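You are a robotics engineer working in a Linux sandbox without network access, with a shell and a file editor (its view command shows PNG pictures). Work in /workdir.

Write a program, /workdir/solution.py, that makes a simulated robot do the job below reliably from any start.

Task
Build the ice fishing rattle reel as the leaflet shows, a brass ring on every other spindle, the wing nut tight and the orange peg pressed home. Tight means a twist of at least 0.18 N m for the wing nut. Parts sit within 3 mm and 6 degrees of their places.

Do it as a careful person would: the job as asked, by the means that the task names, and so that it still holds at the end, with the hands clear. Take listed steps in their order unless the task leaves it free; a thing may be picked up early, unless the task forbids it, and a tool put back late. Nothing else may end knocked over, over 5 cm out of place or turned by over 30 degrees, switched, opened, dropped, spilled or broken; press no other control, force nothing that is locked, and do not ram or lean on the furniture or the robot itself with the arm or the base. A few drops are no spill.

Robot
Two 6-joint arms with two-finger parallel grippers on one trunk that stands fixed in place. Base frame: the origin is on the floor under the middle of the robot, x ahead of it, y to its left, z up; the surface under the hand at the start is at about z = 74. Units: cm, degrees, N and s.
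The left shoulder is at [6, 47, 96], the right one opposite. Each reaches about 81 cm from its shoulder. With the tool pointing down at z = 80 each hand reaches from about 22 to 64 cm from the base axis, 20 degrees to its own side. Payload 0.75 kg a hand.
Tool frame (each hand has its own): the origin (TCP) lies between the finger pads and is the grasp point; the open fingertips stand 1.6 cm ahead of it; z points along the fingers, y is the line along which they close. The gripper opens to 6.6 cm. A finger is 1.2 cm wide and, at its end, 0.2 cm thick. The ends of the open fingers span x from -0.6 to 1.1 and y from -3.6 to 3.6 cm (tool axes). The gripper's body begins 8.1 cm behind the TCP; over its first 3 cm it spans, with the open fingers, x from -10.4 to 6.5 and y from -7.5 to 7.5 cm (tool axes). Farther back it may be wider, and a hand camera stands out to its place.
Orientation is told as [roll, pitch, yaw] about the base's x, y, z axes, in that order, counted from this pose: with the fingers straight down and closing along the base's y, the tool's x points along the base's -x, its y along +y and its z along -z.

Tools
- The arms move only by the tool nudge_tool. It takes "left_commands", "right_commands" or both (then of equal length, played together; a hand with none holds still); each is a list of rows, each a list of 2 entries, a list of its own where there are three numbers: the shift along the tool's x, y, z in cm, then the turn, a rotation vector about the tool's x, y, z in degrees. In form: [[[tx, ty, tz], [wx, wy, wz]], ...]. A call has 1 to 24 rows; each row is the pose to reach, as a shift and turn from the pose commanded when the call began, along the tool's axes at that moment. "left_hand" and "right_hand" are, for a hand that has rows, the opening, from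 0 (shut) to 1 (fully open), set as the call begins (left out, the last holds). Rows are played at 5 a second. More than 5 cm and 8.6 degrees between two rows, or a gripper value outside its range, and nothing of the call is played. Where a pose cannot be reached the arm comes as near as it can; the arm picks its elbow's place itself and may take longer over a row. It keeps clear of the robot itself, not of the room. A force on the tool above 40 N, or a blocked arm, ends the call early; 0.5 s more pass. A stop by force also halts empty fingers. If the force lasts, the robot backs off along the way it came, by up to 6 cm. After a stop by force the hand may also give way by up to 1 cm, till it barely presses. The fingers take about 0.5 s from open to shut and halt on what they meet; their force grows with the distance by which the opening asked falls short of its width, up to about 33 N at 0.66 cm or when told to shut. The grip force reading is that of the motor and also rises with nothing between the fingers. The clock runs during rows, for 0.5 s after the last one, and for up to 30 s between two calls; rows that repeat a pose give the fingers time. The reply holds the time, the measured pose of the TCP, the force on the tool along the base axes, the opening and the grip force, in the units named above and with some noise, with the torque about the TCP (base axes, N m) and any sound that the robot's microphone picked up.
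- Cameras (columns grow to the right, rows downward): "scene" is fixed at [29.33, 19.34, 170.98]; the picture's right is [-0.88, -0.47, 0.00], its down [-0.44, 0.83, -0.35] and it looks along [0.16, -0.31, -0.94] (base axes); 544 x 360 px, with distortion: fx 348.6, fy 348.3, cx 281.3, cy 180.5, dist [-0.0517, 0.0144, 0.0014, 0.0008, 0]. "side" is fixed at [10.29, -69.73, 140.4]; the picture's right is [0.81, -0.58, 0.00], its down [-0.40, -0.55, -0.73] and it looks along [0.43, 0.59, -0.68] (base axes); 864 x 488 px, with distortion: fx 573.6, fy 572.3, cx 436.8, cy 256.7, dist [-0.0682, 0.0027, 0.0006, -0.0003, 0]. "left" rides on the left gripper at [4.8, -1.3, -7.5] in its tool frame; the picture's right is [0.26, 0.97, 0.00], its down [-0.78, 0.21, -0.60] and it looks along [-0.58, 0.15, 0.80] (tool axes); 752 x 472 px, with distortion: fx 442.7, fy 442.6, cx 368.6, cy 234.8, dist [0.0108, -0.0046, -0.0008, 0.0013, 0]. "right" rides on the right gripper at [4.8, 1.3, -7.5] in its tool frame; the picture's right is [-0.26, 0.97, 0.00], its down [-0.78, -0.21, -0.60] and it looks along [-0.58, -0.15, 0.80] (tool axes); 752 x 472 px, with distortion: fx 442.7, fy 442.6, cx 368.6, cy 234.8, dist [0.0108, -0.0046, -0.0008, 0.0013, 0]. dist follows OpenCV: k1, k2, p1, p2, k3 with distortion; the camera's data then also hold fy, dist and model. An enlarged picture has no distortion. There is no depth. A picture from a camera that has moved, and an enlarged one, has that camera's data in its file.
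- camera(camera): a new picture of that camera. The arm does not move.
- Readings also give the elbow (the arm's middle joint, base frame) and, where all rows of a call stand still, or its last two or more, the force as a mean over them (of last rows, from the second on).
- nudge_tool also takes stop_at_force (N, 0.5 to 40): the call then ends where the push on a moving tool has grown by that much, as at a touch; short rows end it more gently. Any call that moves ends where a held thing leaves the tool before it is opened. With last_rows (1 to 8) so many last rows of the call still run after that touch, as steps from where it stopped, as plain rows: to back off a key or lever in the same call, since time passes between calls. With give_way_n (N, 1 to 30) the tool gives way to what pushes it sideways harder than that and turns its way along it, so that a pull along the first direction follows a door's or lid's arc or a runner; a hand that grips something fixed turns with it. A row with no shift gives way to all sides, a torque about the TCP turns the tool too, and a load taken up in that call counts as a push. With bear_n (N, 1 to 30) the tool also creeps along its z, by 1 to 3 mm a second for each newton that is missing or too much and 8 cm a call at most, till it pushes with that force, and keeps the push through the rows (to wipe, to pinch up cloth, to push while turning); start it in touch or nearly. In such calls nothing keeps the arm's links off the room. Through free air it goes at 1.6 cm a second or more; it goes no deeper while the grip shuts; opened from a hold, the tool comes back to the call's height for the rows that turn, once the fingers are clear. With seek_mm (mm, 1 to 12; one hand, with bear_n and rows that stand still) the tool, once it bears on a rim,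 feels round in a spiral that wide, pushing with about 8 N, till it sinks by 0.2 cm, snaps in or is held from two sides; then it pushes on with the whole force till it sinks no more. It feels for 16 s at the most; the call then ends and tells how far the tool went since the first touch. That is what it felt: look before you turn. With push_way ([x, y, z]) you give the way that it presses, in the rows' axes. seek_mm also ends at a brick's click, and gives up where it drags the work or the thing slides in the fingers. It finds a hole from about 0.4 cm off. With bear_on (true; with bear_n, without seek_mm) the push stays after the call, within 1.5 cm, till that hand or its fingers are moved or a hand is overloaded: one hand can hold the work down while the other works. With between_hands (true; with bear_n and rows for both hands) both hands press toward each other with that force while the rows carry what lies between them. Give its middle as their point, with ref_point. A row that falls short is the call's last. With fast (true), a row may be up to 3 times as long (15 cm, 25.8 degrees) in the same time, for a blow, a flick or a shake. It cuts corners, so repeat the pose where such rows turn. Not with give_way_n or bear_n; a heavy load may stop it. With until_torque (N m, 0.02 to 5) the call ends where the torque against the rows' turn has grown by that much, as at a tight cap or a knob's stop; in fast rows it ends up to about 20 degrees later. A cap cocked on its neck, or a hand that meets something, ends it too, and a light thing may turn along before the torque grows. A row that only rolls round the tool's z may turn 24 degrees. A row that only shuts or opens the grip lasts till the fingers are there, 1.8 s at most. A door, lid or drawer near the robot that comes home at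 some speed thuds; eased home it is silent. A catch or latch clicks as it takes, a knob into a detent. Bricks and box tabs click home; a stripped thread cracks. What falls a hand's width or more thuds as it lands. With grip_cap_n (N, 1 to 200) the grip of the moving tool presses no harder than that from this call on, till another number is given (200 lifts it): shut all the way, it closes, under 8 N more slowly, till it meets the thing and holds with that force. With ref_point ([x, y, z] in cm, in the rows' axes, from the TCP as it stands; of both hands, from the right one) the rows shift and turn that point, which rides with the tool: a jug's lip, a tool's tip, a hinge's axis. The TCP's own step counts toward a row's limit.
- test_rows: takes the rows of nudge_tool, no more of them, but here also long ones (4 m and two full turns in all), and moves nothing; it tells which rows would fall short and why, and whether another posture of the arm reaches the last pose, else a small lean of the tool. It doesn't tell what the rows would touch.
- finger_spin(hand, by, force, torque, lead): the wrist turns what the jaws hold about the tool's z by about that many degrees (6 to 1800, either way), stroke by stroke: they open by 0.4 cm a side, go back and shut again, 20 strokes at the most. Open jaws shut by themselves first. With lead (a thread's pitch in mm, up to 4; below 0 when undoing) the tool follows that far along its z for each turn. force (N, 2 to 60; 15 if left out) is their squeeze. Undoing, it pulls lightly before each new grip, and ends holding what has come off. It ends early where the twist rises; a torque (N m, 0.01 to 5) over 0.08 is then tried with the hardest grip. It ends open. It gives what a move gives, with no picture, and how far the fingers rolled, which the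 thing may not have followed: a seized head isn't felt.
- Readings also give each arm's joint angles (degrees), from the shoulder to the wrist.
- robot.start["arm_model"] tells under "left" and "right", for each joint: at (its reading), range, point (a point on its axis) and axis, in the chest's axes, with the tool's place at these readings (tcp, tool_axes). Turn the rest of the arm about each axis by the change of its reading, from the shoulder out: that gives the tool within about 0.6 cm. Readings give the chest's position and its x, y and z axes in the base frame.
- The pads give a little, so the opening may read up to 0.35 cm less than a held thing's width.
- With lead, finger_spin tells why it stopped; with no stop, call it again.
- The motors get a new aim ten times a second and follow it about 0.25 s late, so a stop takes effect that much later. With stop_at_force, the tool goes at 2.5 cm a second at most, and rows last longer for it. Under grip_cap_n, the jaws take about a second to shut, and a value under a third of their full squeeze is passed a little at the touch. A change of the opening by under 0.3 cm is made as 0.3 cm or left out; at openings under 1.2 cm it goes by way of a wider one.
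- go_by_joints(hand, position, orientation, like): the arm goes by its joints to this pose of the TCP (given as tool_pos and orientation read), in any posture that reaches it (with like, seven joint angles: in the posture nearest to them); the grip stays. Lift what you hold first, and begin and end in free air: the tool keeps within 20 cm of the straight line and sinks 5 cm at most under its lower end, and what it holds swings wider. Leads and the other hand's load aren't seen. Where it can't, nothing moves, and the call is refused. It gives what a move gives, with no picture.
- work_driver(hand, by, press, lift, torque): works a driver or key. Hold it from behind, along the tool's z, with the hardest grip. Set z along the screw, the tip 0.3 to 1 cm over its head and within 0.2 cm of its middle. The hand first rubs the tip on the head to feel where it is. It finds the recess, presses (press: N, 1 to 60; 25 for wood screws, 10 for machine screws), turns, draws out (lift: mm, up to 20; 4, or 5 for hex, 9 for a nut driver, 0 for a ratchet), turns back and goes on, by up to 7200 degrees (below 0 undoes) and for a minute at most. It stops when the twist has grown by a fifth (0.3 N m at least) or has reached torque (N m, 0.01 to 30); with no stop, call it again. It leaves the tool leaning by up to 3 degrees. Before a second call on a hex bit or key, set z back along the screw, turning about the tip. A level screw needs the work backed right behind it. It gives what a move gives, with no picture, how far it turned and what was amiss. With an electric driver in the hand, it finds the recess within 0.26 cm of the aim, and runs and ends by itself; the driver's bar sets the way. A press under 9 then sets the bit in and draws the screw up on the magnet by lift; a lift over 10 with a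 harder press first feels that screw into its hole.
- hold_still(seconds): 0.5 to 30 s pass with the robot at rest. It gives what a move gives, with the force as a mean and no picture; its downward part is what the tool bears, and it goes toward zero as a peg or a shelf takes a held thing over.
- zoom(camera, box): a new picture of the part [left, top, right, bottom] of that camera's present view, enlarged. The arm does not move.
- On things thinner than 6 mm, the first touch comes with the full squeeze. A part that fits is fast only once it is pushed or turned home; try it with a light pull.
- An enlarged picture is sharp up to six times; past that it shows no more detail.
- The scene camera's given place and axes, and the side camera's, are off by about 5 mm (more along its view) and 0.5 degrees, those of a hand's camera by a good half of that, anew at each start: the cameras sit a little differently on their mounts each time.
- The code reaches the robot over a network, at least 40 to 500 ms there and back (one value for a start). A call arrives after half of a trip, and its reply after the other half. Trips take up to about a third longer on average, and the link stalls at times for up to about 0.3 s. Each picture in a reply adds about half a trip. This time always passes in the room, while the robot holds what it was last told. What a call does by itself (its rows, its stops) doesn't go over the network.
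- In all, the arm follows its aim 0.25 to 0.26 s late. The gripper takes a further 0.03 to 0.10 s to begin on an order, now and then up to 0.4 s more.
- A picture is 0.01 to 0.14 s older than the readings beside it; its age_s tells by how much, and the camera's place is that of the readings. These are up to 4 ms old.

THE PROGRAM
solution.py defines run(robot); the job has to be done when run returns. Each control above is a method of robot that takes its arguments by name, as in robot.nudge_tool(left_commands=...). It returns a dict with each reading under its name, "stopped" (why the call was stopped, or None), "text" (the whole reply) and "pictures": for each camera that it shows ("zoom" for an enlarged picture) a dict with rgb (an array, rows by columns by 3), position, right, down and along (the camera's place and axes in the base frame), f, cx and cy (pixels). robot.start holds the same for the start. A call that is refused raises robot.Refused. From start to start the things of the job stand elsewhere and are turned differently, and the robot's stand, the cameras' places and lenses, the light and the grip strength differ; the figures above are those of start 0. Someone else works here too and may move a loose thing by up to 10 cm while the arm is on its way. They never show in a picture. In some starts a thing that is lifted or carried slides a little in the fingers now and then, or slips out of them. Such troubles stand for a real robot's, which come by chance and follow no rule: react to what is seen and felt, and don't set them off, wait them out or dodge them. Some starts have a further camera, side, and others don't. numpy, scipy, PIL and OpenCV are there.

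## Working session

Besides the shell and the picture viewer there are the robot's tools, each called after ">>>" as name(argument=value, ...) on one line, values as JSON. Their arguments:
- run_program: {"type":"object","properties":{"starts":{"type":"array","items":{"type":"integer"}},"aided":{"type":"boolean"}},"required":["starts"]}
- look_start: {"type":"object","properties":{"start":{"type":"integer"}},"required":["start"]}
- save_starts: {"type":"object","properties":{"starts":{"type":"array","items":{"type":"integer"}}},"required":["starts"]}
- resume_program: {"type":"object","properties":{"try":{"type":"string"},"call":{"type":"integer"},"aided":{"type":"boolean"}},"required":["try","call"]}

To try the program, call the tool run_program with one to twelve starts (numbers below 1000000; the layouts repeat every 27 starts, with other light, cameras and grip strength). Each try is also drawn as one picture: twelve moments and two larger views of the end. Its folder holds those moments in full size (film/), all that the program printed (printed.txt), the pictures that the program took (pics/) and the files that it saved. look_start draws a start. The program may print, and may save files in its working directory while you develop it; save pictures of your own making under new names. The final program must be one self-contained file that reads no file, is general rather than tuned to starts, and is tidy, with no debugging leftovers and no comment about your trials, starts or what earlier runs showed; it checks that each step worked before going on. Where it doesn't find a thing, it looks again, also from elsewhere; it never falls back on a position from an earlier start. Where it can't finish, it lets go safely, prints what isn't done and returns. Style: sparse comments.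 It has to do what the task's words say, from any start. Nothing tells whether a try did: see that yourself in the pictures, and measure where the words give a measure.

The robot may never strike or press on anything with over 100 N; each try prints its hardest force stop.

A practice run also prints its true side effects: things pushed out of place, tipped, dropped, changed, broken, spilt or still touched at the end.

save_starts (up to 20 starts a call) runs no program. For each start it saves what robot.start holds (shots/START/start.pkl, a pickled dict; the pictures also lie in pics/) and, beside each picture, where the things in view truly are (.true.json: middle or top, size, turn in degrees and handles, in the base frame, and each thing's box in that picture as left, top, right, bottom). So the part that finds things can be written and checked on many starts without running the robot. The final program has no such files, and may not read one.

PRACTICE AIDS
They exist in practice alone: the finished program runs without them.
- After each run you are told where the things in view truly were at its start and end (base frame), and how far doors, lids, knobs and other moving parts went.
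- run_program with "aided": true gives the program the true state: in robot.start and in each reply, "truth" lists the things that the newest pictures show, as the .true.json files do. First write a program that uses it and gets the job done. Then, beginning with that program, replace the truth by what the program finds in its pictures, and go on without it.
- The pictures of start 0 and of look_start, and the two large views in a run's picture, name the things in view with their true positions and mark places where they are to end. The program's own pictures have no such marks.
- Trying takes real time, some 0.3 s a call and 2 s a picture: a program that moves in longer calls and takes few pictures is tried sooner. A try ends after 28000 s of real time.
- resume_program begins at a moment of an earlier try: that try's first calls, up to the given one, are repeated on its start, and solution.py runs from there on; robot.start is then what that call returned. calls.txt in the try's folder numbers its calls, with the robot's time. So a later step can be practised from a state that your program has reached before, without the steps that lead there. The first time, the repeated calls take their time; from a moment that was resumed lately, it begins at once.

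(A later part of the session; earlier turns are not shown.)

```bash
cd /workdir && cat src/55_survey.py src/60_plan.py
```

```text
# ---------------------------------------------------------------- the view from above

SCALE = 11
NEAR, FAR = np.array([12., -58]), np.array([86., 66])


def from_above(picture, camera, zoom=None):
    """Redraws a picture as if its camera looked straight down, sharpened by enlargements; gives it and its camera."""
    eye = camera.at()[:3, 3]
    y, x = np.meshgrid(np.arange(FAR[1], NEAR[1], -1 / SCALE), np.arange(FAR[0], NEAR[0], -1 / SCALE))
    points = apply(inv(camera.at()), np.stack([x, y, 0 * x + TABLE], -1))
    spots = picture.pixel(points)
    shown = picture.shows(spots) & (np.hypot(x - eye[0], y - eye[1]) < 1.3 * (eye[2] - TABLE))
    plain = sample(picture.rgb, spots) * shown[..., None].astype('u1')
    rgb = plain.copy()
    if zoom:
        size = picture.size / min(6, SCALE * np.median(points[..., 2]) / picture.f[0])
        for box in tiles(spots[shown & (x > 17) & (x < 75)][::37], size, picture.size):
            tile = zoom(box)
            uv = tile.pixel(points)
            inside = tile.shows(uv, 1) & shown
            fine = sample(tile.rgb, uv)[inside]
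            if len(fine):
                rgb[inside] = (fine * np.median((plain[inside] + 1.) / (fine + 1.), axis=0)).clip(0, 255)
    view = Picture(dict(rgb=rgb, position=eye, right=[0, -1, 0], down=[-1, 0, 0], along=[0, 0, -1],
                        f=SCALE * (eye[2] - TABLE), cx=SCALE * (FAR[1] - eye[1]), cy=SCALE * (FAR[0] - eye[0])))
    return view, Seat(camera, inv(camera.at()) @ view.T)


def tiles(spots, size, limit):
    """Overlapping boxes of one size that cover these pixels."""
    step = size - 10
    for v in np.arange(spots[:, 1].min(), spots[:, 1].max(), step[1]):
        row = spots[(spots[:, 1] >= v) & (spots[:, 1] <= v + step[1]), 0]
        for u in np.arange(row.min(), row.max(), step[0]):
            corner = np.clip([u - 5, v - 5], 0, limit - size)
            yield [int(c) for c in np.r_[corner, corner + size]]


def colours(picture):
    """For each colour, from 0 to 1, how much each pixel stands out from the bench in that way."""
    def ramp(v, low, high):
        return np.clip((v - low) / (high - low), 0, 1)
    level = np.log(cv2.GaussianBlur(picture.rgb, (0, 0), .8).astype('f4') + 6)
    ground = cv2.medianBlur(cv2.resize(picture.rgb, None, fx=1 / 8, fy=1 / 8, interpolation=cv2.INTER_AREA), 31)
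    light = (level - np.log(cv2.resize(ground, level.shape[1::-1]).astype('f4') + 6)).mean(2)
    r, g, b = cv2.split(level - np.median(level[picture.rgb.any(2)], axis=0))
    plain = 1 - ramp(r - b, .12, .3)
    slope = np.linalg.norm(np.dstack([cv2.Sobel(picture.tone, -1, k, 1 - k) for k in (0, 1)]), axis=2) / 8
    glints = ramp(cv2.GaussianBlur(slope, (0, 0), 1.5), 5, 14)
    return {'tan': 1 - plain, 'red': ramp(r - g, .3, .55), 'green': ramp(g - r, .08, .25),
            'white': plain * ramp(light, .1, .25), 'black': plain * ramp(-light, .22, .5),
            'steel': glints, 'brass': glints * (1 - .35 * plain)}


def silhouette(picture, points):
    mask, uv = np.zeros(picture.size[::-1], 'u1'), picture.pixel(points[points[:, 2] > 2])
    return cv2.fillConvexPoly(mask, cv2.convexHull(uv.round().astype('i4')), 1) if len(uv) else mask


def on_bench(picture, uv, height=0.):
    """The points at this height that show in these pixels of the view from above."""
    depth = picture.T[2, 3] - TABLE - height
    return apply(picture.T, np.insert((np.asarray(uv) - picture.centre) / picture.f, 2, 1, axis=-1) * depth)


def find_leaflet(picture):
    """The pose of the middle of the leaflet's foot."""
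    blue = cv2.blur(picture.rgb[..., 2], (3, 3))
    far = blue[:len(blue) // 3]
    paper = blue > (np.percentile(far, 95) + np.median(blue[blue > 0])) / 2
    paper = cv2.morphologyEx(paper.astype('u1'), cv2.MORPH_CLOSE, np.ones((7, 7)))
    paper = cv2.morphologyEx(paper, cv2.MORPH_OPEN, np.ones((5, 5)))
    outlines = cv2.findContours(paper, cv2.RETR_EXTERNAL, cv2.CHAIN_APPROX_SIMPLE)[0]
    hull = cv2.convexHull(max(outlines, key=lambda c: cv2.contourArea(c) * (c[:, 0, 1].min() < len(far))))
    corners = on_bench(picture, cv2.approxPolyDP(hull, .8 * SCALE, True)[:, 0])
    a, b = max(zip(corners, np.roll(corners, -1, axis=0)), key=lambda side: side[1][1] - side[0][1])
    return upright(*(a + b)[:2] / 2, TABLE, bearing(b - a) - np.pi / 2)


def find_edge(picture):
    """How far ahead of the robot the bench begins."""
    slope = np.linalg.norm(picture.tone[4:] - picture.tone[:-4], axis=2)[:, 27 * SCALE:-24 * SCALE]
    slope = np.median(cv2.dilate(slope, np.ones((7, 1))), axis=1)
    x = FAR[0] - (np.arange(len(slope)) + 5) / SCALE
    return np.r_[x[(x < 34) & (slope > 9 + 1.3 * np.median(slope))], 16][0]


def likely_places(picture, stain, shape, period, count):
    """The poses on the bench at which the shape's footprint is most filled and least surrounded by its colour."""
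    low = shape.skin[shape.skin[:, 2] < 3.3]
    size, height = np.linalg.norm(low[:, :2], axis=1).max(), low[:, 2].max() * .7
    step = 1 if size < 2.5 else 2 if size < 5 else 4
    stain = cv2.resize(stain, None, fx=1 / step, fy=1 / step, interpolation=cv2.INTER_AREA)
    r, rim = int((size + 1.2) * SCALE / step), int(.9 * SCALE / step)
    turns = spaced(0, period, min(1.2 / size, .4))[:-1] if period else [0.]
    scores = []
    for a in turns:
        inner = np.zeros((2 * r + 1, 2 * r + 1), 'f4')
        cv2.fillConvexPoly(inner, cv2.convexHull(np.round(r - (low @ rz(a).T)[:, 1::-1] * SCALE / step).astype('i4')), 1)
        outer = cv2.dilate(inner, cv2.getStructuringElement(cv2.MORPH_ELLIPSE, (2 * rim + 1,) * 2)) - inner
        scores.append(cv2.filter2D(stain, -1, inner / inner.sum() - outer / outer.sum()))
    score, ways, places = np.max(scores, 0), np.argmax(scores, 0), []
    while len(places) < count and score.max() > .15:
        v, u = np.unravel_index(score.argmax(), score.shape)
        x, y, _ = on_bench(picture, (np.array([u, v]) + .5) * step - .5, height)
        places.append(upright(x, y, TABLE, turns[ways[v, u]]))
        cv2.circle(score, (int(u), int(v)), max(r // 3, int(2 * SCALE / step)), 0, -1)
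    return places


class Surveyor(Bench):
    def __init__(self, robot):
        super().__init__(robot)
        self.scene = Frame(self.belief, None, Picture(robot.start['pictures']['scene']).T, spread(.5, 1, .5, .5))
        self.leaflet = self.edge = self.cage = None
        counts = {'disc': 2, 'ring': 3, 'spindle': 6}
        self.parts = {name: [self.add(name) for _ in range(counts.get(name, 1))] for name in KINDS}
        self.base, self.rack, self.tray = (self.parts[name][0] for name in ('reel arm', 'rack', 'tray'))
        for spindle, T in zip(self.parts['spindle'], RACK_SEATS):
            spindle.put(self.rack, T, spread(.1, .02, 1.5, 0))
        for name, T in TRAY_SEATS.items():
            self.parts[name][0].put(self.tray, T, spread(.15, .02, .1, 0))

    def loose(self):
        return [t for t in self.things if t.parent is None]

    def whole(self, thing):
        """The shape of a thing with all that sits on it."""
        return Group(*[(t.shape, inv(thing.at()) @ t.at()) for t in self.things if thing in t.hosts()])

    def glance(self, view, camera, thing):
        """The arguments for finding a thing, with all on it, in a view from above."""
        shape, back = self.whole(thing), inv(camera.at())
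        uv = view.pixel(apply(back @ thing.at(), shape.skin))
        near = [t for t in self.things if thing not in t.hosts() and np.linalg.norm(t.place() - thing.place()) < 25]
        return dict(picture=view.crop((uv.min(0) + uv.max(0)) / 2, np.ptp(uv, axis=0) / 2 + 5 * SCALE), camera=camera,
                    thing=thing, shape=shape, cover=Group(*[(t.shape, back @ t.at()) for t in near]))

    def locate(self, view, camera, stains, thing):
        """Looks for a lost thing all over the bench, save where other things are."""
        back = inv(camera.at())
        taken = (~view.rgb.any(2)).astype('u1')
        taken[int((FAR[0] - self.edge + 3) * SCALE):] = 1
        solids = [(t.shape.skin, t.at()) for t in self.things if not t.lost()] + [(LEAFLET.points, self.leaflet.at())]
        solids += [(shape.points, arm.at() @ T) for arm in self.arms for shape, T in jaws(arm.width)]
        for points, T in solids:
            taken |= silhouette(view, apply(back @ T, points))
        stain = stains[thing.kind.colour] * (1 - cv2.dilate(taken, np.ones((9, 9))))
        shape, best = self.whole(thing), (.75, None)
        for lie in thing.kind.lies:
            period = thing.period if lie is STANDING else np.pi if thing.shape.reversible else 2 * np.pi
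            turn = 0 if not period else 30 if period < 2 else 60 / np.ptp(shape.skin, axis=0).max() ** .7
            for T in likely_places(view, stain, Group((shape, lie)), period, 5):
                thing.put(None, T, spread(.6, .02, .1, turn), lie)
                score, found = match(**self.glance(view, camera, thing))
                if score > .5:
                    fill = cv2.mean(stain, silhouette(view, apply(found[1], shape.skin)))[0]
                    TRACE('note', '    ', thing.name, T[:2, 3], round(fill, 2), round(score, 2), level=1.5)
                    if fill > .3 and score + .4 * fill > best[0]:
                        T = camera.at() @ found[1] @ inv(lie)
                        best = score + .4 * fill, (upright(*T[:2, 3], TABLE, yaw_of(T)), spread(1, .02, .1, min(turn, 9)), lie)
        if best[1]:
            thing.put(None, *best[1])
        if not (best[1] and sight(**self.glance(view, camera, thing), least=.4)):
            thing.lose()

    def locate_lost(self, view, camera):
        stains = colours(view)
        for thing in self.loose():
            if thing.lost():
                self.locate(view, camera, stains, thing)

    def take_stock(self):
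        """Finds all loose things with the scene camera: first where they were, else anywhere."""
        view, camera = from_above(Picture(self.robot.camera(camera='scene')['pictures']['scene']), self.scene,
                                  lambda box: Picture(self.robot.zoom(camera='scene', box=box)['pictures']['zoom']))
        if self.leaflet is None:
            self.leaflet, self.edge = Seat(self.scene, inv(self.scene.at()) @ find_leaflet(view)), find_edge(view)
        for thing in self.loose():
            if not thing.lost():
                thing.loosen(spread(.3, 0, 0, 2 if thing.period or thing.lying() else 0))
                if not sight(**self.glance(view, camera, thing), least=.58):
                    thing.lose()
        self.locate_lost(view, camera)
        TRACE('stock', self, view, camera)


# ---------------------------------------------------------------- choosing grasps and places

FLOOR = TABLE + 14.5
SPIN, ACROSS = 15 * DEG, (-1, 0, 1, 11, 12, 13)
TILTS = np.array([0, 10, 20, 28, 35, 41, 46, -10, -20, -30, -40]) * DEG
SLANTS = np.array([52, 44, 36, 28, 16, 0, -16, -30, -42]) * DEG
HOUSING_CORNERS = np.vstack([block.corners for block in HOUSING])
HOUSING_EDGES = np.vstack([block.points[::4] for block in HOUSING])

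# Hold: the tool's pose in a part's frame, the part's width there, and how much wider the fingers open.
# Target: the goal's frame, how the part lies in it, the turn after which the goal is the same, the height at which
# the part meets its seat, and the heights from which it may be let go.
Hold = collections.namedtuple('Hold', 'T width cost room', defaults=[1.4])
Target = collections.namedtuple('Target', 'T lie period entry drops', defaults=(STANDING, 0, 0, [0]))
Plan = collections.namedtuple('Plan', 'cost arm hold turn drop')


class Obstacles:
    """The things near a place, as points that the gripper has to stay clear of."""

    def __init__(self, bench, place, but=(), more=()):
        skins = [apply(T, shape.skin) for shape, T in [(t.shape, t.at()) for t in bench.things if t not in but] + list(more)]
        skins = [P[np.linalg.norm((P - place)[:, :2], axis=1) < 24] for P in skins]
        skins = [P for P in skins if len(P)] + [np.zeros((1, 3))]
        self.points, self.starts = np.vstack(skins), np.cumsum([0] + [len(P) for P in skins[:-1]])
        self.leaflet = bench.leaflet.at()

    def cost(self, T, width):
        P = apply(inv(T), self.points)
        P[:, 1] = np.abs(P[:, 1])
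        body = np.min([block.distance(P) for block in HOUSING], axis=0)
        P[:, 1] -= width / 2
        fingers = np.minimum(FINGER.distance(P), KNUCKLE.distance(P))
        body = np.r_[np.minimum.reduceat(body, self.starts), apply(T, HOUSING_CORNERS)[:, 2].min() - TABLE,
                     clearance(self.leaflet, T, width) - .5]
        fingers = np.minimum.reduceat(fingers, self.starts)
        if body.min() < .5 or fingers.min() < .08:
            return np.inf
        return (np.maximum(2 - body, 0) ** 2).sum() + 6 * (np.maximum(.7 - fingers, 0) ** 2).sum()


def clearance(leaflet, T, width):
    """How far the gripper is from the leaflet and from the robot's own platform."""
    points = np.vstack([HOUSING_EDGES] + [apply(J, shape.corners) for shape, J in jaws(width)])
    return min(LEAFLET.distance(apply(inv(leaflet) @ T, points)).min(), PLATFORM.distance(apply(T, points)).min())


def strain(arm, *poses):
    """A cost for the postures of these poses; infinite where the arm cannot take them well."""
    Q = [arm.joints(T) for T in poses]
    least = min(margin(q) for q in Q)
    if least < 0:
        return np.inf
    return 3 * max(1 - least / (14 * DEG), 0) ** 2 + .25 * Q[0][3] ** 2 + .1 * Q[0][5] ** 2


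def lying_holds(thing):
    """Across the part, slanted so that it can be stood up, or by its ends."""
    radius, length, T = thing.lie[2, 3], 2 * abs(thing.lie[0, 3]), thing.at()
    ways = [(turn, way * tilt, max(thing.kind.grip + .25, length / 2), thing.kind.width, (tilt - 40 * DEG) ** 2)
            for turn, way in ((np.pi, 1), (0, -1)) for tilt in SLANTS]
    if thing.shape.reversible and length < FULL_OPENING - 1.2:
        ways += [(turn * DEG, k * SPIN, length / 2, length, 3) for turn in (90, -90) for k in range(-3, 4)]
    for turn, tilt, along, width, cost in ways:
        R = facing(bearing(T[:, 2]) + turn, tilt)
        tip = apply(T, along * UP) + R[:, 2] * (radius - .15 - .5 * abs(np.sin(tilt))) / np.cos(tilt)
        yield Hold(inv(T) @ pose(tip - R @ FINGERTIP, R), width, cost)


def standing_holds(thing):
    """From all sides and at many tilts; only across the tray's ridge can the fingertips reach under a part's foot."""
    width, height = thing.kind.width, max(thing.kind.grip, .1)
    grips = [(spin, width, height, 0) for spin in range(24)]
    if thing.parent is not None and thing.parent.shape is TRAY:
        grips = [(spin, width, thing.kind.grip, 0) if spin in ACROSS else (spin, width, height, 4) for spin in range(24)]
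    if thing.shape is NUT:
        grips = [(spin, width, height, 0) for spin in (6, 18)] + [(spin, BOSS, height, 1.5) for spin in ACROSS]
    if thing.shape is BASE:
        grips = [(spin, width, z, (z - height) / 2) for spin in range(0, 24, 2) for z in (height, 9.4, 11.5, 12.2)]
    for (spin, width, height, cost), tilt in itertools.product(grips, TILTS):
        R = facing(spin * SPIN, tilt)
        yield Hold(pose((height + .5 * abs(np.sin(tilt))) * UP - R @ FINGERTIP, R), width, cost + 2 * (tilt - 15 * DEG) ** 2)


def holds(thing):
    """The ways to take a thing as it rests now, the handiest first."""
    ways = list(lying_holds(thing) if thing.lying() else standing_holds(thing))
    return sorted(ways + [hold._replace(cost=hold.cost + 3, room=.6) for hold in ways], key=lambda hold: hold.cost)


def backed(T, distance):
    return T @ pose((0, 0, -distance))


def aloft(T, hang=0.):
    return shifted(T, max(FLOOR + hang - apply(T, FINGERTIP)[2], 0) * UP)


def stand_off(thing):
    return 9. if thing.name in ('disc', 'reel arm') else 5.


def pick_cost(arm, thing, hold, around):
    T = thing.at() @ hold.T
    if T[2, 2] > -.5:
        return np.inf
    view = backed(T, stand_off(thing))
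    cost = hold.cost + strain(arm, T, view, aloft(view), aloft(T, thing.kind.grip))
    for step in (T, backed(T, 2.5), view, shifted(T, 2.5 * UP), shifted(T, 6 * UP)):
        cost += around.cost(step, hold.width + hold.room) * (1 if step is T else .2) if cost < np.inf else 0
    return cost


def easiest_pick(bench, thing, but=(), more=()):
    around, best = Obstacles(bench, thing.place(), [thing, *but], more), np.inf
    for hold, arm in itertools.product(holds(thing), bench.arms):
        if hold.cost < best - 1:
            best = min(best, pick_cost(arm, thing, hold, around))
    return best


def picks(bench, thing, around):
    """The ways to have a thing in hand as (cost, arm, hold), the best first."""
    if isinstance(thing.parent, Arm):
        yield 0, thing.parent, Hold(inv(thing.local()), thing.parent.width, 0)
        return
    known = []
    for hold, arm in itertools.product(holds(thing), bench.arms):
        while known and known[0][0] <= hold.cost:
            yield known.pop(0)
        cost = pick_cost(arm, thing, hold, around) + .3 * (arm is not bench.busy) + bench.dislike(thing, arm, hold)
        bisect.insort(known, (cost, arm, hold), key=lambda pick: pick[0])
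    yield from known


def put_cost(arm, T, width, hang, target, around):
    """Gives the cost of letting a thing go from the tool's pose T, and from how high that is best done."""
    cost, drops = strain(arm, T, aloft(shifted(T, (target.entry + 3) * UP), hang)), target.drops
    if cost == np.inf:
        return cost, 0
    heights = np.r_[drops, spaced(drops[-1], max(target.entry, drops[-1]) + 2, 2)[1:]]
    costs = np.array([around.cost(shifted(T, h * UP), width + .9) for h in heights])
    return min((cost + costs[k:].max() + .35 * h, h) for k, h in enumerate(drops))


def plan(bench, thing, target, but=(), more=()):
    """The best arm, hold, turn about the goal's axis and height of release; no arm if there is no way."""
    here = Obstacles(bench, thing.place(), [thing, *but], more)
    there = Obstacles(bench, target.T[:3, 3], [t for t in bench.things if thing in t.hosts()] + list(but), more)
    best, known = Plan(np.inf, None, None, 0, 0), {}
    for first, arm, hold in picks(bench, thing, here):
        if first >= best.cost:
            break
        for turn in np.arange(0, 2 * np.pi - .01, target.period or SPIN):
            T = target.T @ pose(R=rz(turn)) @ target.lie @ hold.T
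            key = arm.side, hold.width, tuple(T.round(3).ravel())
            if key not in known:
                known[key] = put_cost(arm, T, hold.width, thing.kind.grip, target, there)
            if first + known[key][0] < best.cost:
                best = Plan(first + known[key][0], arm, hold, turn, known[key][1])
    TRACE('planned', thing, best)
    return best


def grid(bench, step):
    x, y = np.meshgrid(np.arange(bench.edge + 3, 58, step), np.arange(-50, 50, step))
    return np.c_[x.ravel(), y.ravel(), 0 * x.ravel() + TABLE]


def gaps(points, shape, T):
    """How far each point is from the shape, seen from above."""
    return cKDTree(apply(T, shape.skin)[:, :2]).query(points[..., :2])[0]


def reaches(bench, points):
    return [np.linalg.norm((points - arm.shoulder)[..., :2], axis=-1) for arm in bench.arms]


def over(value, limit):
    return np.maximum(value - limit, 0)


def sites(bench):
    """Poses for the reel arm, the best first: both arms reach it, one of them upright, and there is room around it."""
    base = bench.base
    axles = np.vstack([base.place(), grid(bench, 1.)])
    left, right = reaches(bench, axles)
    near = np.minimum(left, right)
    cost = .12 * over(near, 52) ** 2 + .04 * over(left, 62) ** 2 + .05 * over(right, 59) ** 2
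    effort = 5 if bench.cage else 1.5
    cost += effort * (np.arange(len(axles)) > 0) + .02 * np.linalg.norm(axles - base.place(), axis=1)
    usable = (near < 56.5) & (left < 69) & (right < 66.5) & (axles[:, 0] > max(bench.edge + 4.5, 27))
    axles, turns = axles[usable], np.arange(-8, 9) * SPIN
    along = np.array([heading(yaw_of(base.at()) + a) for a in turns])
    spine = axles[:, None, None] + np.linspace(0, 15, 6)[:, None] * along[:, None]
    half_width = np.linspace(6, 2.2, 6)
    cost = cost[usable, None] + .5 * turns ** 2 + effort * ((turns != 0) & (np.flatnonzero(usable) == 0)[:, None])
    tail = spine[:, :, -1]
    cost += over(max(bench.edge + 5, 27.5), tail[..., 0]) ** 2 + 9 * over(5, LEAFLET.distance(apply(inv(bench.leaflet.at()), tail)))
    fetch = np.array(reaches(bench, bench.parts['peg'][0].place()))
    cost += np.min([.1 * over(r, 59) ** 2 + min(.1 * over(f, 58) ** 2, 4) for r, f in zip(reaches(bench, tail), fetch)], axis=0)
    for thing in bench.things:
        if base in thing.hosts() or thing.lost():
            continue
        gap = gaps(spine, thing.shape, thing.at())
        room, to_axle = (gap - half_width).min(-1), gap[..., 0]
        if thing in (bench.rack, bench.tray):
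            cost += 40 * over(1.2, room) + .3 * over(2.5, room)
        elif thing.parent is not None:
            cost += .06 * over(12, to_axle) ** 2
        else:
            crowding = .25 * over(3, room) ** 2 + .05 * over(11, to_axle) ** 2
            cost += np.where(room < 1.3, 4 if thing.name == 'disc' else 1.6, np.minimum(crowding, 1.6))
    for k in np.argsort(cost, axis=None)[:2000]:
        i, j = np.unravel_index(k, cost.shape)
        if cost[i, j] < 25:
            yield cost[i, j], pose(axles[i], rz(bearing(along[j])))


def spots(bench, thing, site):
    """Free places away from the reel's site as (cost, the arm that brings the thing, pose), the best first."""
    points = grid(bench, 2.)
    size = thing.shape.radius if thing.name == 'disc' else 2.5
    others = [(t.shape, t.at()) for t in bench.things if t is not thing] + [(FINISHED, site)]
    room = np.min([gaps(points, shape, T) for shape, T in others], axis=0) - size
    room = np.minimum(room, np.minimum(LEAFLET.distance(apply(inv(bench.leaflet.at()), points)) - size - 3,
                                       2 * (points[:, 0] - max(bench.edge, 22) - size)))
    common = .15 * over(7, room) ** 2 + 99 * (room < 1.5) + over(np.abs(points[:, 1]), 42)
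    common += .05 * over(18 + size, np.linalg.norm(points - site[:3, 3], axis=1)) ** 2
    common += .03 * np.linalg.norm(points - thing.place(), axis=1)
    found = []
    for (bring, near), (fetch, far) in itertools.product(zip(bench.arms, reaches(bench, points)), repeat=2):
        cost = common + .015 * (far - 43) ** 2 + .06 * over(near, 56) ** 2
        for _ in range(3):
            k = cost.argmin()
            found.append((cost[k], bring, pose(points[k], rz(bearing(fetch.shoulder - points[k])))))
            cost += 99 * (np.linalg.norm(points - points[k], axis=1) < 7)
    return sorted((spot for spot in found if spot[0] < 99), key=lambda spot: spot[0])
```

```bash
cd /workdir && cat src/70_moves.py src/75_hunt.py
```

```text
# ---------------------------------------------------------------- picking and placing

class Worker(Surveyor):
    def __init__(self, robot):
        super().__init__(robot)
        self.busy = self.helper = None
        self.tried = []
        self.far_camera = Frame(self.belief, None, np.eye(4), np.zeros(6))

    def dislike(self, thing, arm, hold):
        """A cost for taking a thing much as it was taken before."""
        R = (thing.at() @ hold.T)[:3, :3]
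        return sum(1.2 for t, a, old in self.tried if t is thing and a is arm and np.linalg.norm(logm(old.T @ R)) < .3)

    def travel(self, arm, goal, **options):
        here = arm.at()
        if np.linalg.norm((here - goal)[:2, 3]) < 1 and np.abs(arm.joints(goal) - arm.q).max() < 30 * DEG:
            return arm.glide(goal, 2.5, **options)
        hang = max(arm.hang(here), arm.hang(goal))
        for rise in (0, 5, 10):
            up, above = (aloft(T, hang) for T in (here, goal))
            start, end = (arm.joints(T) for T in (up, above))
            swing = arm.arc(start, end, FLOOR + hang + rise)
            if not self.leaflet or min(clearance(self.leaflet.at(), arm.at(q), FULL_OPENING) for q in swing) > 1:
                break
        self.belief.loosen(arm.slots, arm.DOUBT * .04)
        arm.follow(arm.line(here, up, 2.5) + swing + arm.line(above, goal, 2.5), **options)

    def park(self, arm):
        self.travel(arm, pose([26, 52 * arm.sign, 102], facing(20 * DEG * arm.sign, 0)))

    def dismiss(self):
        if self.helper:
            self.park(self.helper)
        self.helper = None

    def use(self, arm):
        if arm is not self.busy:
            self.dismiss()
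            if self.busy:
                self.park(self.busy)
        self.busy = arm

    def nearest_arm(self, place):
        return min(self.arms, key=lambda arm: np.linalg.norm(place - arm.shoulder))

    def face(self, arm, target, distance, turn, tilt, thing=None):
        """Points the hand's camera at a place, from where the thing shows well; tells whether there is such a view."""
        self.use(arm)
        around, radial, q = Obstacles(self, target), bearing(target - arm.shoulder), arm.q
        views = [(viewpoint(target, radial + turn + a, t, distance), .5 * a * a + 3 * (t - tilt) ** 2)
                 for a in np.arange(-4, 5) * 20 * DEG for t in TILTS]
        views = sorted(((cost + strain(arm, T, aloft(T)), k, T) for k, (T, cost) in enumerate(views)))
        best = np.inf, None
        for cost, _, T in views:
            if cost >= best[0]:
                break
            cost += around.cost(T, FULL_OPENING)
            if cost < best[0]:
                arm.q = arm.joints(T)
                hidden = over(3, self.shown(arm.first, arm.camera, thing)) if thing else 0
                best = min(best, (cost + hidden, T), key=lambda view: view[0])
        arm.q = q
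        if best[0] < np.inf:
            self.travel(arm, best[1], opening=FULL_OPENING)
        return best[0] < np.inf

    def inspect(self, arm, target, distance, things, turn=0., tilt=15 * DEG):
        """Looks at these things from where the first of them shows well."""
        return self.see(arm, *things) if self.face(arm, target, distance, turn, tilt, things[0]) else [False] * len(things)

    def post(self, place):
        """The idle arm goes to where its camera looks across at this place."""
        arm = self.helper = next(a for a in self.arms if a is not self.busy)
        way, distance = bearing(place - arm.shoulder), np.linalg.norm((place - arm.shoulder)[:2])
        radius = np.clip(distance - 28, 25, 36)
        tilt = np.arctan2(distance - radius + 8, 103 - place[2]) - 33 * DEG
        self.travel(arm, pose(arm.shoulder + radius * heading(way) + 2 * UP, facing(way, tilt)), opening=FULL_OPENING)

    def watch_from_afar(self, things):
        """The idle arm sees how these things stand to each other."""
        if not self.helper:
            self.post(np.mean([t.place() for t in things], axis=0))
        self.far_camera.put(self.helper.camera, np.eye(4), spread(.15, .15, .3, .3))
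        return self.read(self.snapshot(self.helper, things), self.far_camera, things)

    def pick(self, thing, way):
        arm, hold = way.arm, way.hold
        wide, bias = min(hold.width + hold.room, FULL_OPENING), np.zeros(3)
        self.use(arm)
        self.tried.append((thing, arm, (thing.at() @ hold.T)[:3, :3]))
        view = backed(thing.at() @ hold.T, stand_off(thing))
        self.travel(arm, view, opening=FULL_OPENING if thing.name in ('disc', 'reel arm') else wide)
        if not self.see(arm, thing)[0]:
            self.dismiss()
            if not self.inspect(arm, thing.place(), 22, thing.hosts()[:2], tilt=0)[0]:
                raise Trouble(f'the {thing.name} is not where it was', thing)
            self.travel(arm, backed(thing.at() @ hold.T, stand_off(thing)), opening=wide)
        for _ in range(3):
            T = shifted(thing.at() @ hold.T, bias)
            near = backed(T, 2)
            arm.follow(arm.line(arm.at(), near, 1.5) + arm.line(near, T, .5), opening=wide, free=False)
            miss = arm.tip() - apply(thing.at() @ hold.T, FINGERTIP)
            TRACE('note', '  land', miss, level=1 if np.linalg.norm(miss) > .25 else 1.2)
            if np.linalg.norm(miss) < .25:
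                break
            bias -= .5 * miss.clip(-.4, .4)
        if np.linalg.norm(miss) > .6:
            raise Trouble(f'the fingers did not get to the {thing.name}')
        held = inv(arm.at()) @ thing.at()
        arm.grip(0)
        TRACE('note', '  gripped', thing.name, arm.width, offset(inv(hold.T), held)[:3], level=1.2)
        if abs(arm.width - hold.width + .15) > .4:
            raise Trouble(f'the fingers did not close on the {thing.name}', thing)
        held[1, 3] -= apply(held @ hold.T, FINGERTIP)[1]
        on_reel = self.base in thing.hosts()[1:]
        thing.put(arm, held, spread(.15, .12, 3, 3 if thing.period else 0))
        arm.load = thing
        arm.glide(shifted(arm.at(), 1.6 * UP), .5, free=False)
        if on_reel:
            self.jostle()

    def look_in_hand(self, arm, marks=()):
        """Finds the held part anew, and with it what it is to go on; tells which of them were found."""
        part = arm.load
        part.loosen(spread(.15, .15, 2.5, 1.5 if part.period else 0))
        found = self.see(arm, part, *marks)
        return [found[0] or self.see(arm, part)[0], *found[1:]]

    def lower(self, arm, seat, height, step, bias=0., **options):
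        """Brings the held part to a height over its seat; gives where its foot then is, from that point."""
        goal = seat.at() @ at_height(height)
        arm.glide(shifted(goal, bias) @ inv(arm.load.local()), step, **options)
        miss = arm.load.place() - goal[:3, 3]
        TRACE('note', f'  lower {height:.2f}', miss, level=1.2)
        return miss

    def hover(self, arm, seat, entry, marks, twice=False):
        """Brings the held part over its seat, and sees how the two stand to each other."""
        part = arm.load
        self.travel(arm, seat.at() @ at_height(entry + 2.2) @ inv(part.local()))
        held, *found = self.look_in_hand(arm, marks)
        if not held:
            raise Trouble(f'the {part.name} is not held as it was', part)
        TRACE('note', '  doubt', part.name, round(self.belief.doubt(seat, part), 3), found, level=1)
        if twice or not any(found) or self.belief.doubt(seat, part) > .1:
            if not any(found):
                self.jostle()
            if not any(found + self.watch_from_afar([part, *marks])[1:]):
                raise Trouble('the reel is not where it was', self.base)
            TRACE('note', '  doubt far', round(self.belief.doubt(seat, part), 3), level=1)

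    def line_up(self, arm, seat, height):
        """Stops with the held part just over its seat; gives the aim's correction with which that came right."""
        bias = np.zeros(3)
        for _ in range(4):
            miss = self.lower(arm, seat, height, .5, bias)
            bias -= .4 * miss * [1, 1, 0]
            if np.linalg.norm(miss[:2]) < .17:
                break
            self.lower(arm, seat, height + 1.2, .6, free=False)
        return bias

    def enter(self, arm, seat, entry, depth, marks):
        """Starts the held part into or onto its seat; pressing down pushes outward, so it aims a little inward."""
        part, inward = arm.load, -heading(bearing(seat.place() - arm.shoulder))
        limit = depth - (.25 if part.name == 'peg' else .42)
        for attempt in range(4):
            self.hover(arm, seat, entry, marks, part.name == 'disc' or attempt > 0)
            bias = self.line_up(arm, seat, entry + .5) + .08 * inward
            short = self.lower(arm, seat, entry - depth, .3, bias, free=False)[2]
            TRACE('note', '  enter', part.name, attempt, round(short, 2), level=1)
            if short < limit or self.feel(arm, seat, entry - depth, bias, inward, limit):
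                return
            self.lower(arm, seat, entry + 1.6, .6, free=False)
        raise Trouble(f'the {part.name} did not go on', part)

    def feel(self, arm, seat, height, bias, inward, limit):
        """Slides the part round on what it bears on; tells whether it sank to within the limit of this height."""
        part = arm.load
        here = start = shifted(seat.at() @ at_height(height), bias) @ inv(part.local())
        self.jostle()
        for angle in np.arange(5) * np.pi / 2:
            goal = shifted(start, .3 * inward + .6 * rz(angle) @ inward)
            arm.follow(arm.line(here, goal, .25), free=False)
            here, T = goal, inv(seat.at()) @ part.at()
            TRACE('note', '    feel', T[:3, 3] - height * UP, level=1)
            if T[2, 3] < height + limit:
                self.belief.update(seat, part, pose(T[2, 3] * UP, T[:3, :3]), np.diag([300., 300, 0, 0, 0, 0]))
                self.lower(arm, seat, height, .3, free=False)
                return True
        return False

    def jostle(self):
        """Whatever touches the reel may shift it and turn its cage."""
        self.base.loosen(spread(.15, 0, 0, 1))
        if self.cage:
            self.cage.loosen(spread(0, 0, .1, 2))

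    def release(self, arm, parent, T, doubt, lie=STANDING):
        part, arm.load = arm.load, None
        part.put(parent, T, doubt, lie)
        arm.grip(min(arm.width + 1.05, FULL_OPENING), rows=2)

    def set_down(self, arm, goal, lie):
        """Lays the held part on the bench."""
        part = arm.load
        self.dismiss()
        self.travel(arm, goal @ at_height(2.5) @ lie @ inv(part.local()))
        self.look_in_hand(arm)
        arm.glide(goal @ at_height(-.05) @ lie @ inv(part.local()), .5, free=False)
        T = part.at() @ inv(lie)
        self.release(arm, None, upright(*T[:2, 3], TABLE, yaw_of(T)), spread(.4, .02, .1, 5), lie)
        arm.glide(shifted(arm.at(), 2.5 * UP), .8, free=False)

    def shift(self, part, site, outlook=lambda double: 0, limit=np.inf):
        """Moves a part to a free place at which outlook, the cost of using it, is under the limit, if there is one."""
        lies = part.kind.lies[:1 + (part.lying() or isinstance(part.parent, Arm))]
        ways = [(lie, turn, 2 * np.pi) for lie in lies if lie is not STANDING for turn in (90, -90, 55, -55, 125, -125)]
        ways += [(lie, 0, 0) for lie in lies if lie is STANDING]
        best, double = (np.inf, None, None, None), copy.copy(part)
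        for (cost, _, spot), (lie, turn, period) in itertools.product(spots(self, part, site), ways):
            double.parent, double.base, double.lie = None, spot @ pose(R=rz(turn * DEG)), lie
            cost += 5 * (lie is not lies[0])
            later = outlook(double) if cost + 2 < best[0] else np.inf
            if later < limit:
                way = plan(self, part, Target(double.base, lie, period))
                if cost + way.cost + 2 * later < best[0]:
                    best = cost + way.cost + 2 * later, way, double.base @ pose(R=rz(way.turn)), lie
                    TRACE('keep')
        _, way, goal, lie = best
        if way:
            TRACE('kept')
            TRACE('note', 'SHIFT', LOG['plan'], 'to', goal[:2, 3], 'standing' if lie is STANDING else 'lying')
            if not way.arm.load:
                self.pick(part, way)
            self.set_down(way.arm, goal, lie)
        return bool(way)

    def carry_reel(self, site, way):
        """Carries the reel arm by its axle, just clear of what it passes over."""
        arm, base = way.arm, self.base
        self.pick(base, way)
        swing = arm.arc(arm.q, arm.joints(site @ at_height(1.6) @ inv(base.local())), 0)
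        swept = cKDTree(np.vstack([apply(arm.at(q) @ base.local(), BOARD.skin)[:, :2] for q in swing]))
        passed = np.vstack([apply(t.at(), t.shape.skin) for t in self.things if base not in t.hosts()])
        lift = np.r_[passed[swept.query(passed[:, :2])[0] < 1.5, 2] - TABLE, 0].max() + 3
        arm.glide(shifted(arm.at(), (lift - 1.6) * UP), .8)
        arm.follow(arm.arc(arm.q, arm.joints(site @ at_height(lift) @ way.hold.T), arm.tip()[2] - .5))
        base.loosen(spread(.3, .3, 4, 3))
        self.see(arm, base)
        TRACE('note', '  reel in hand: lift', round(lift, 1), 'lean', round(lean(base.at()) / DEG, 1), base.place())
        arm.glide(site @ inv(base.local()), .5, free=False)
        self.release(arm, None, upright(*base.place()[:2], TABLE, yaw_of(base.at())), spread(.5, .02, .1, 5))
        arm.glide(shifted(arm.at(), 3 * UP), .8, free=False)




# ---------------------------------------------------------------- finding what has fallen

class Veil:
    """Hides whatever shows on the marked pixels of a picture."""

    def __init__(self, picture, mask):
        self.picture, self.mask = picture, mask

    def hides(self, P, eye):
        return sample(self.mask, self.picture.pixel(P)[None])[0] > 0 if len(P) else np.zeros(0, bool)


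def attitudes(part, step):
    """All attitudes in which a part can come to rest, about a step apart."""
    for tilt in spaced(0, np.pi / len(part.shape.flips), step):
        for azimuth in spaced(0, 2 * np.pi, step / max(np.sin(tilt), step / 6))[1:]:
            R = turn_onto(UP, rz(azimuth) @ ry(tilt) @ UP + 1e-6)
            if part.shape is not NUT:
                yield R
                continue
            for spin in spaced(0, np.pi, step)[1:]:
                if lean(part.nearest_lie(pose(R=R @ rz(spin)))[1]) < 32 * DEG:
                    yield R @ rz(spin)


class Hunter(Worker):
    def comb(self, things):
        """Passes the hands' cameras over the bench till these things are found."""
        for arm, radius, angle in itertools.product(self.arms, (27, 42), (0, 35, 70)):
            if any(t.lost() for t in things):
                way = -arm.sign * angle * DEG
                self.use(arm)
                self.travel(arm, pose(arm.shoulder + radius * heading(way) + 6 * UP, facing(way, -10 * DEG)),
                            opening=FULL_OPENING)
                self.locate_lost(*from_above(arm.picture(), arm.camera))

    def explained(self, picture, arm):
        """Marks the pixels at which the known things have their edges."""
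        cover, mask = self.cover(arm.camera), np.zeros(picture.size[::-1], 'u1')
        for shape, T in cover.members:
            if shape in (FINGER, KNUCKLE):
                mask |= cv2.dilate(silhouette(picture, apply(T, shape.corners)), np.ones((11, 11)))
            else:
                P, D = picture.outline(shape, T, cover)
                strokes = picture.pixel(apply(T, np.stack([P - .2 * D, P + .2 * D], 1)))
                cv2.polylines(mask, list(strokes.round().astype('i4')), False, 1, 3)
        return mask

    def leads(self, picture, arm, part, place):
        """Poses near a place at which the part would account for edges that nothing else does, the best first."""
        camera, large = arm.camera.at(), part.shape is DISC
        target = apply(inv(camera), place)
        reach = (13 if large else 10) * picture.f[0] / target[2]
        picture = picture.crop(picture.pixel(target), reach * 1.2)
        mask, bare = self.explained(picture, arm), Group()
        middle, extent = part.shape.skin.mean(0), np.ptp(part.shape.skin, axis=0) / 2
        near, far = (np.log((camera[2, 3] - TABLE - z) / (camera[2, 3] - place[2])) for z in (12, .5))
        guesses = [pose(target * np.exp(k) - R @ middle, R) for k in spaced(near, far, max(.12 / extent[1], .05))
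                   for R in camera[:3, :3].T @ list(attitudes(part, max(.5 / extent.max(), .15)))]
        cover, S = Group(self.cover(arm.camera), Veil(picture, mask)), np.diag(spread(.6, .6, 12, 10 * bool(part.period)) ** 2)
        tried, found = [], []
        for _, T in picture.search(part.shape, guesses, bare, reach * (.5 if large else 1), 4 if large else 2, mask)[:600]:
            spot = picture.pixel(apply(T, middle))
            if len(tried) < 24 and sum(np.linalg.norm(spot - other) < 14 for other in tried) < 5:
                tried.append(spot)
                for _ in range(2):
                    T, _, share = picture.fit(part.shape, T, T, S, cover)
                shown = len(picture.outline(part.shape, T, cover)[0]) / (len(picture.outline(part.shape, T, bare)[0]) + 1)
                if apply(camera @ T, part.shape.skin)[:, 2].min() > TABLE - 1.5:
                    found.append((share * min(shown + .4, 1), camera @ T))
        found.sort(key=lambda lead: -lead[0])
        TRACE('leads', part, picture, camera, mask, found)
        return [(T, camera[:3, 3]) for share, T in found[:3] if share > .45]

    def follow_up(self, picture, arm, part, T, eye):
        """Tells whether a picture from another side bears out a pose that was seen from this eye."""
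        middle = apply(T, part.shape.skin.mean(0))
        ray = pose(middle, turn_onto(UP, eye - middle))
        veil = Veil(picture, self.explained(picture, arm))
        part.put(None, ray, spread(.12, 1, 8, 3), inv(ray) @ T)
        if sight(picture, arm.camera, part, Group(self.cover(arm.camera, part), veil), .55):
            lie, T = part.nearest_lie(part.at())
            part.put(None, T, spread(.15, .12, 4, 4), lie)
            TRACE('note', '  FOUND', part.name, T[:3, 3], 'lean %.0f' % (lean(T) / DEG), 'lying' * part.lying())
        else:
            part.put(None, np.eye(4), np.zeros(6))
        return not part.lost()

    def rummage(self, part, place, seats):
        """Looks at a place from several sides for a lost part, on one of these seats or resting anyhow."""
        arm, leads = self.nearest_arm(place), []
        for turn, tilt in ((0, -10), (1.2, 10), (-1.2, 10), (0, 25)):
            if not self.face(arm, place, 27, turn, tilt * DEG):
                return False
            picture = arm.picture()
            self.read(picture, arm.camera, [t for t in self.things if np.linalg.norm(t.place() - place) < 16])
            for seat in seats:
                part.put(seat.parent, seat.T, spread(.12 if part.name == 'ring' else .05, .3, 2, 90 * bool(part.period)))
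                if self.shown(picture, arm.camera, part) > 1 and sight(picture, arm.camera, part, self.cover(arm.camera, part), .6):
                    return True
                part.put(None, np.eye(4), np.zeros(6))
            if any(self.follow_up(picture, arm, part, *lead) for lead in leads):
                return True
            leads = self.leads(picture, arm, part, place) + leads[:2]
            if not leads and turn > 0 and np.linalg.norm(place - self.base.place()) > 12:
                break
        return False

    def hunt(self, part, seats):
        """Searches where the part was thought to be, where it was last, and on everything that it may have fallen on."""
        marks = [] if part.lost() or part.last is None else [part.last[:3, 3]]
        part.lose()
        hosts = [self.base.place(), apply(self.base.at(), [12, 0, 0]), self.rack.place(), apply(self.tray.at(), [5, 0, 0])]
        hosts += [disc.place() for disc in self.parts['disc'] if not disc.lost()]
        start, done = part.last[:3, 3], []
        for place in sorted([start] + marks + hosts, key=lambda p: np.linalg.norm((p - start)[:2]) - 5 * (p is hosts[0])):
            place = np.r_[place[:2], TABLE + 4]
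            if all(np.linalg.norm(place - other) > 6 for other in done):
                done.append(place)
                if self.rummage(part, place, [seat for seat in seats if np.linalg.norm(seat.place() - place) < 13]):
                    return
```

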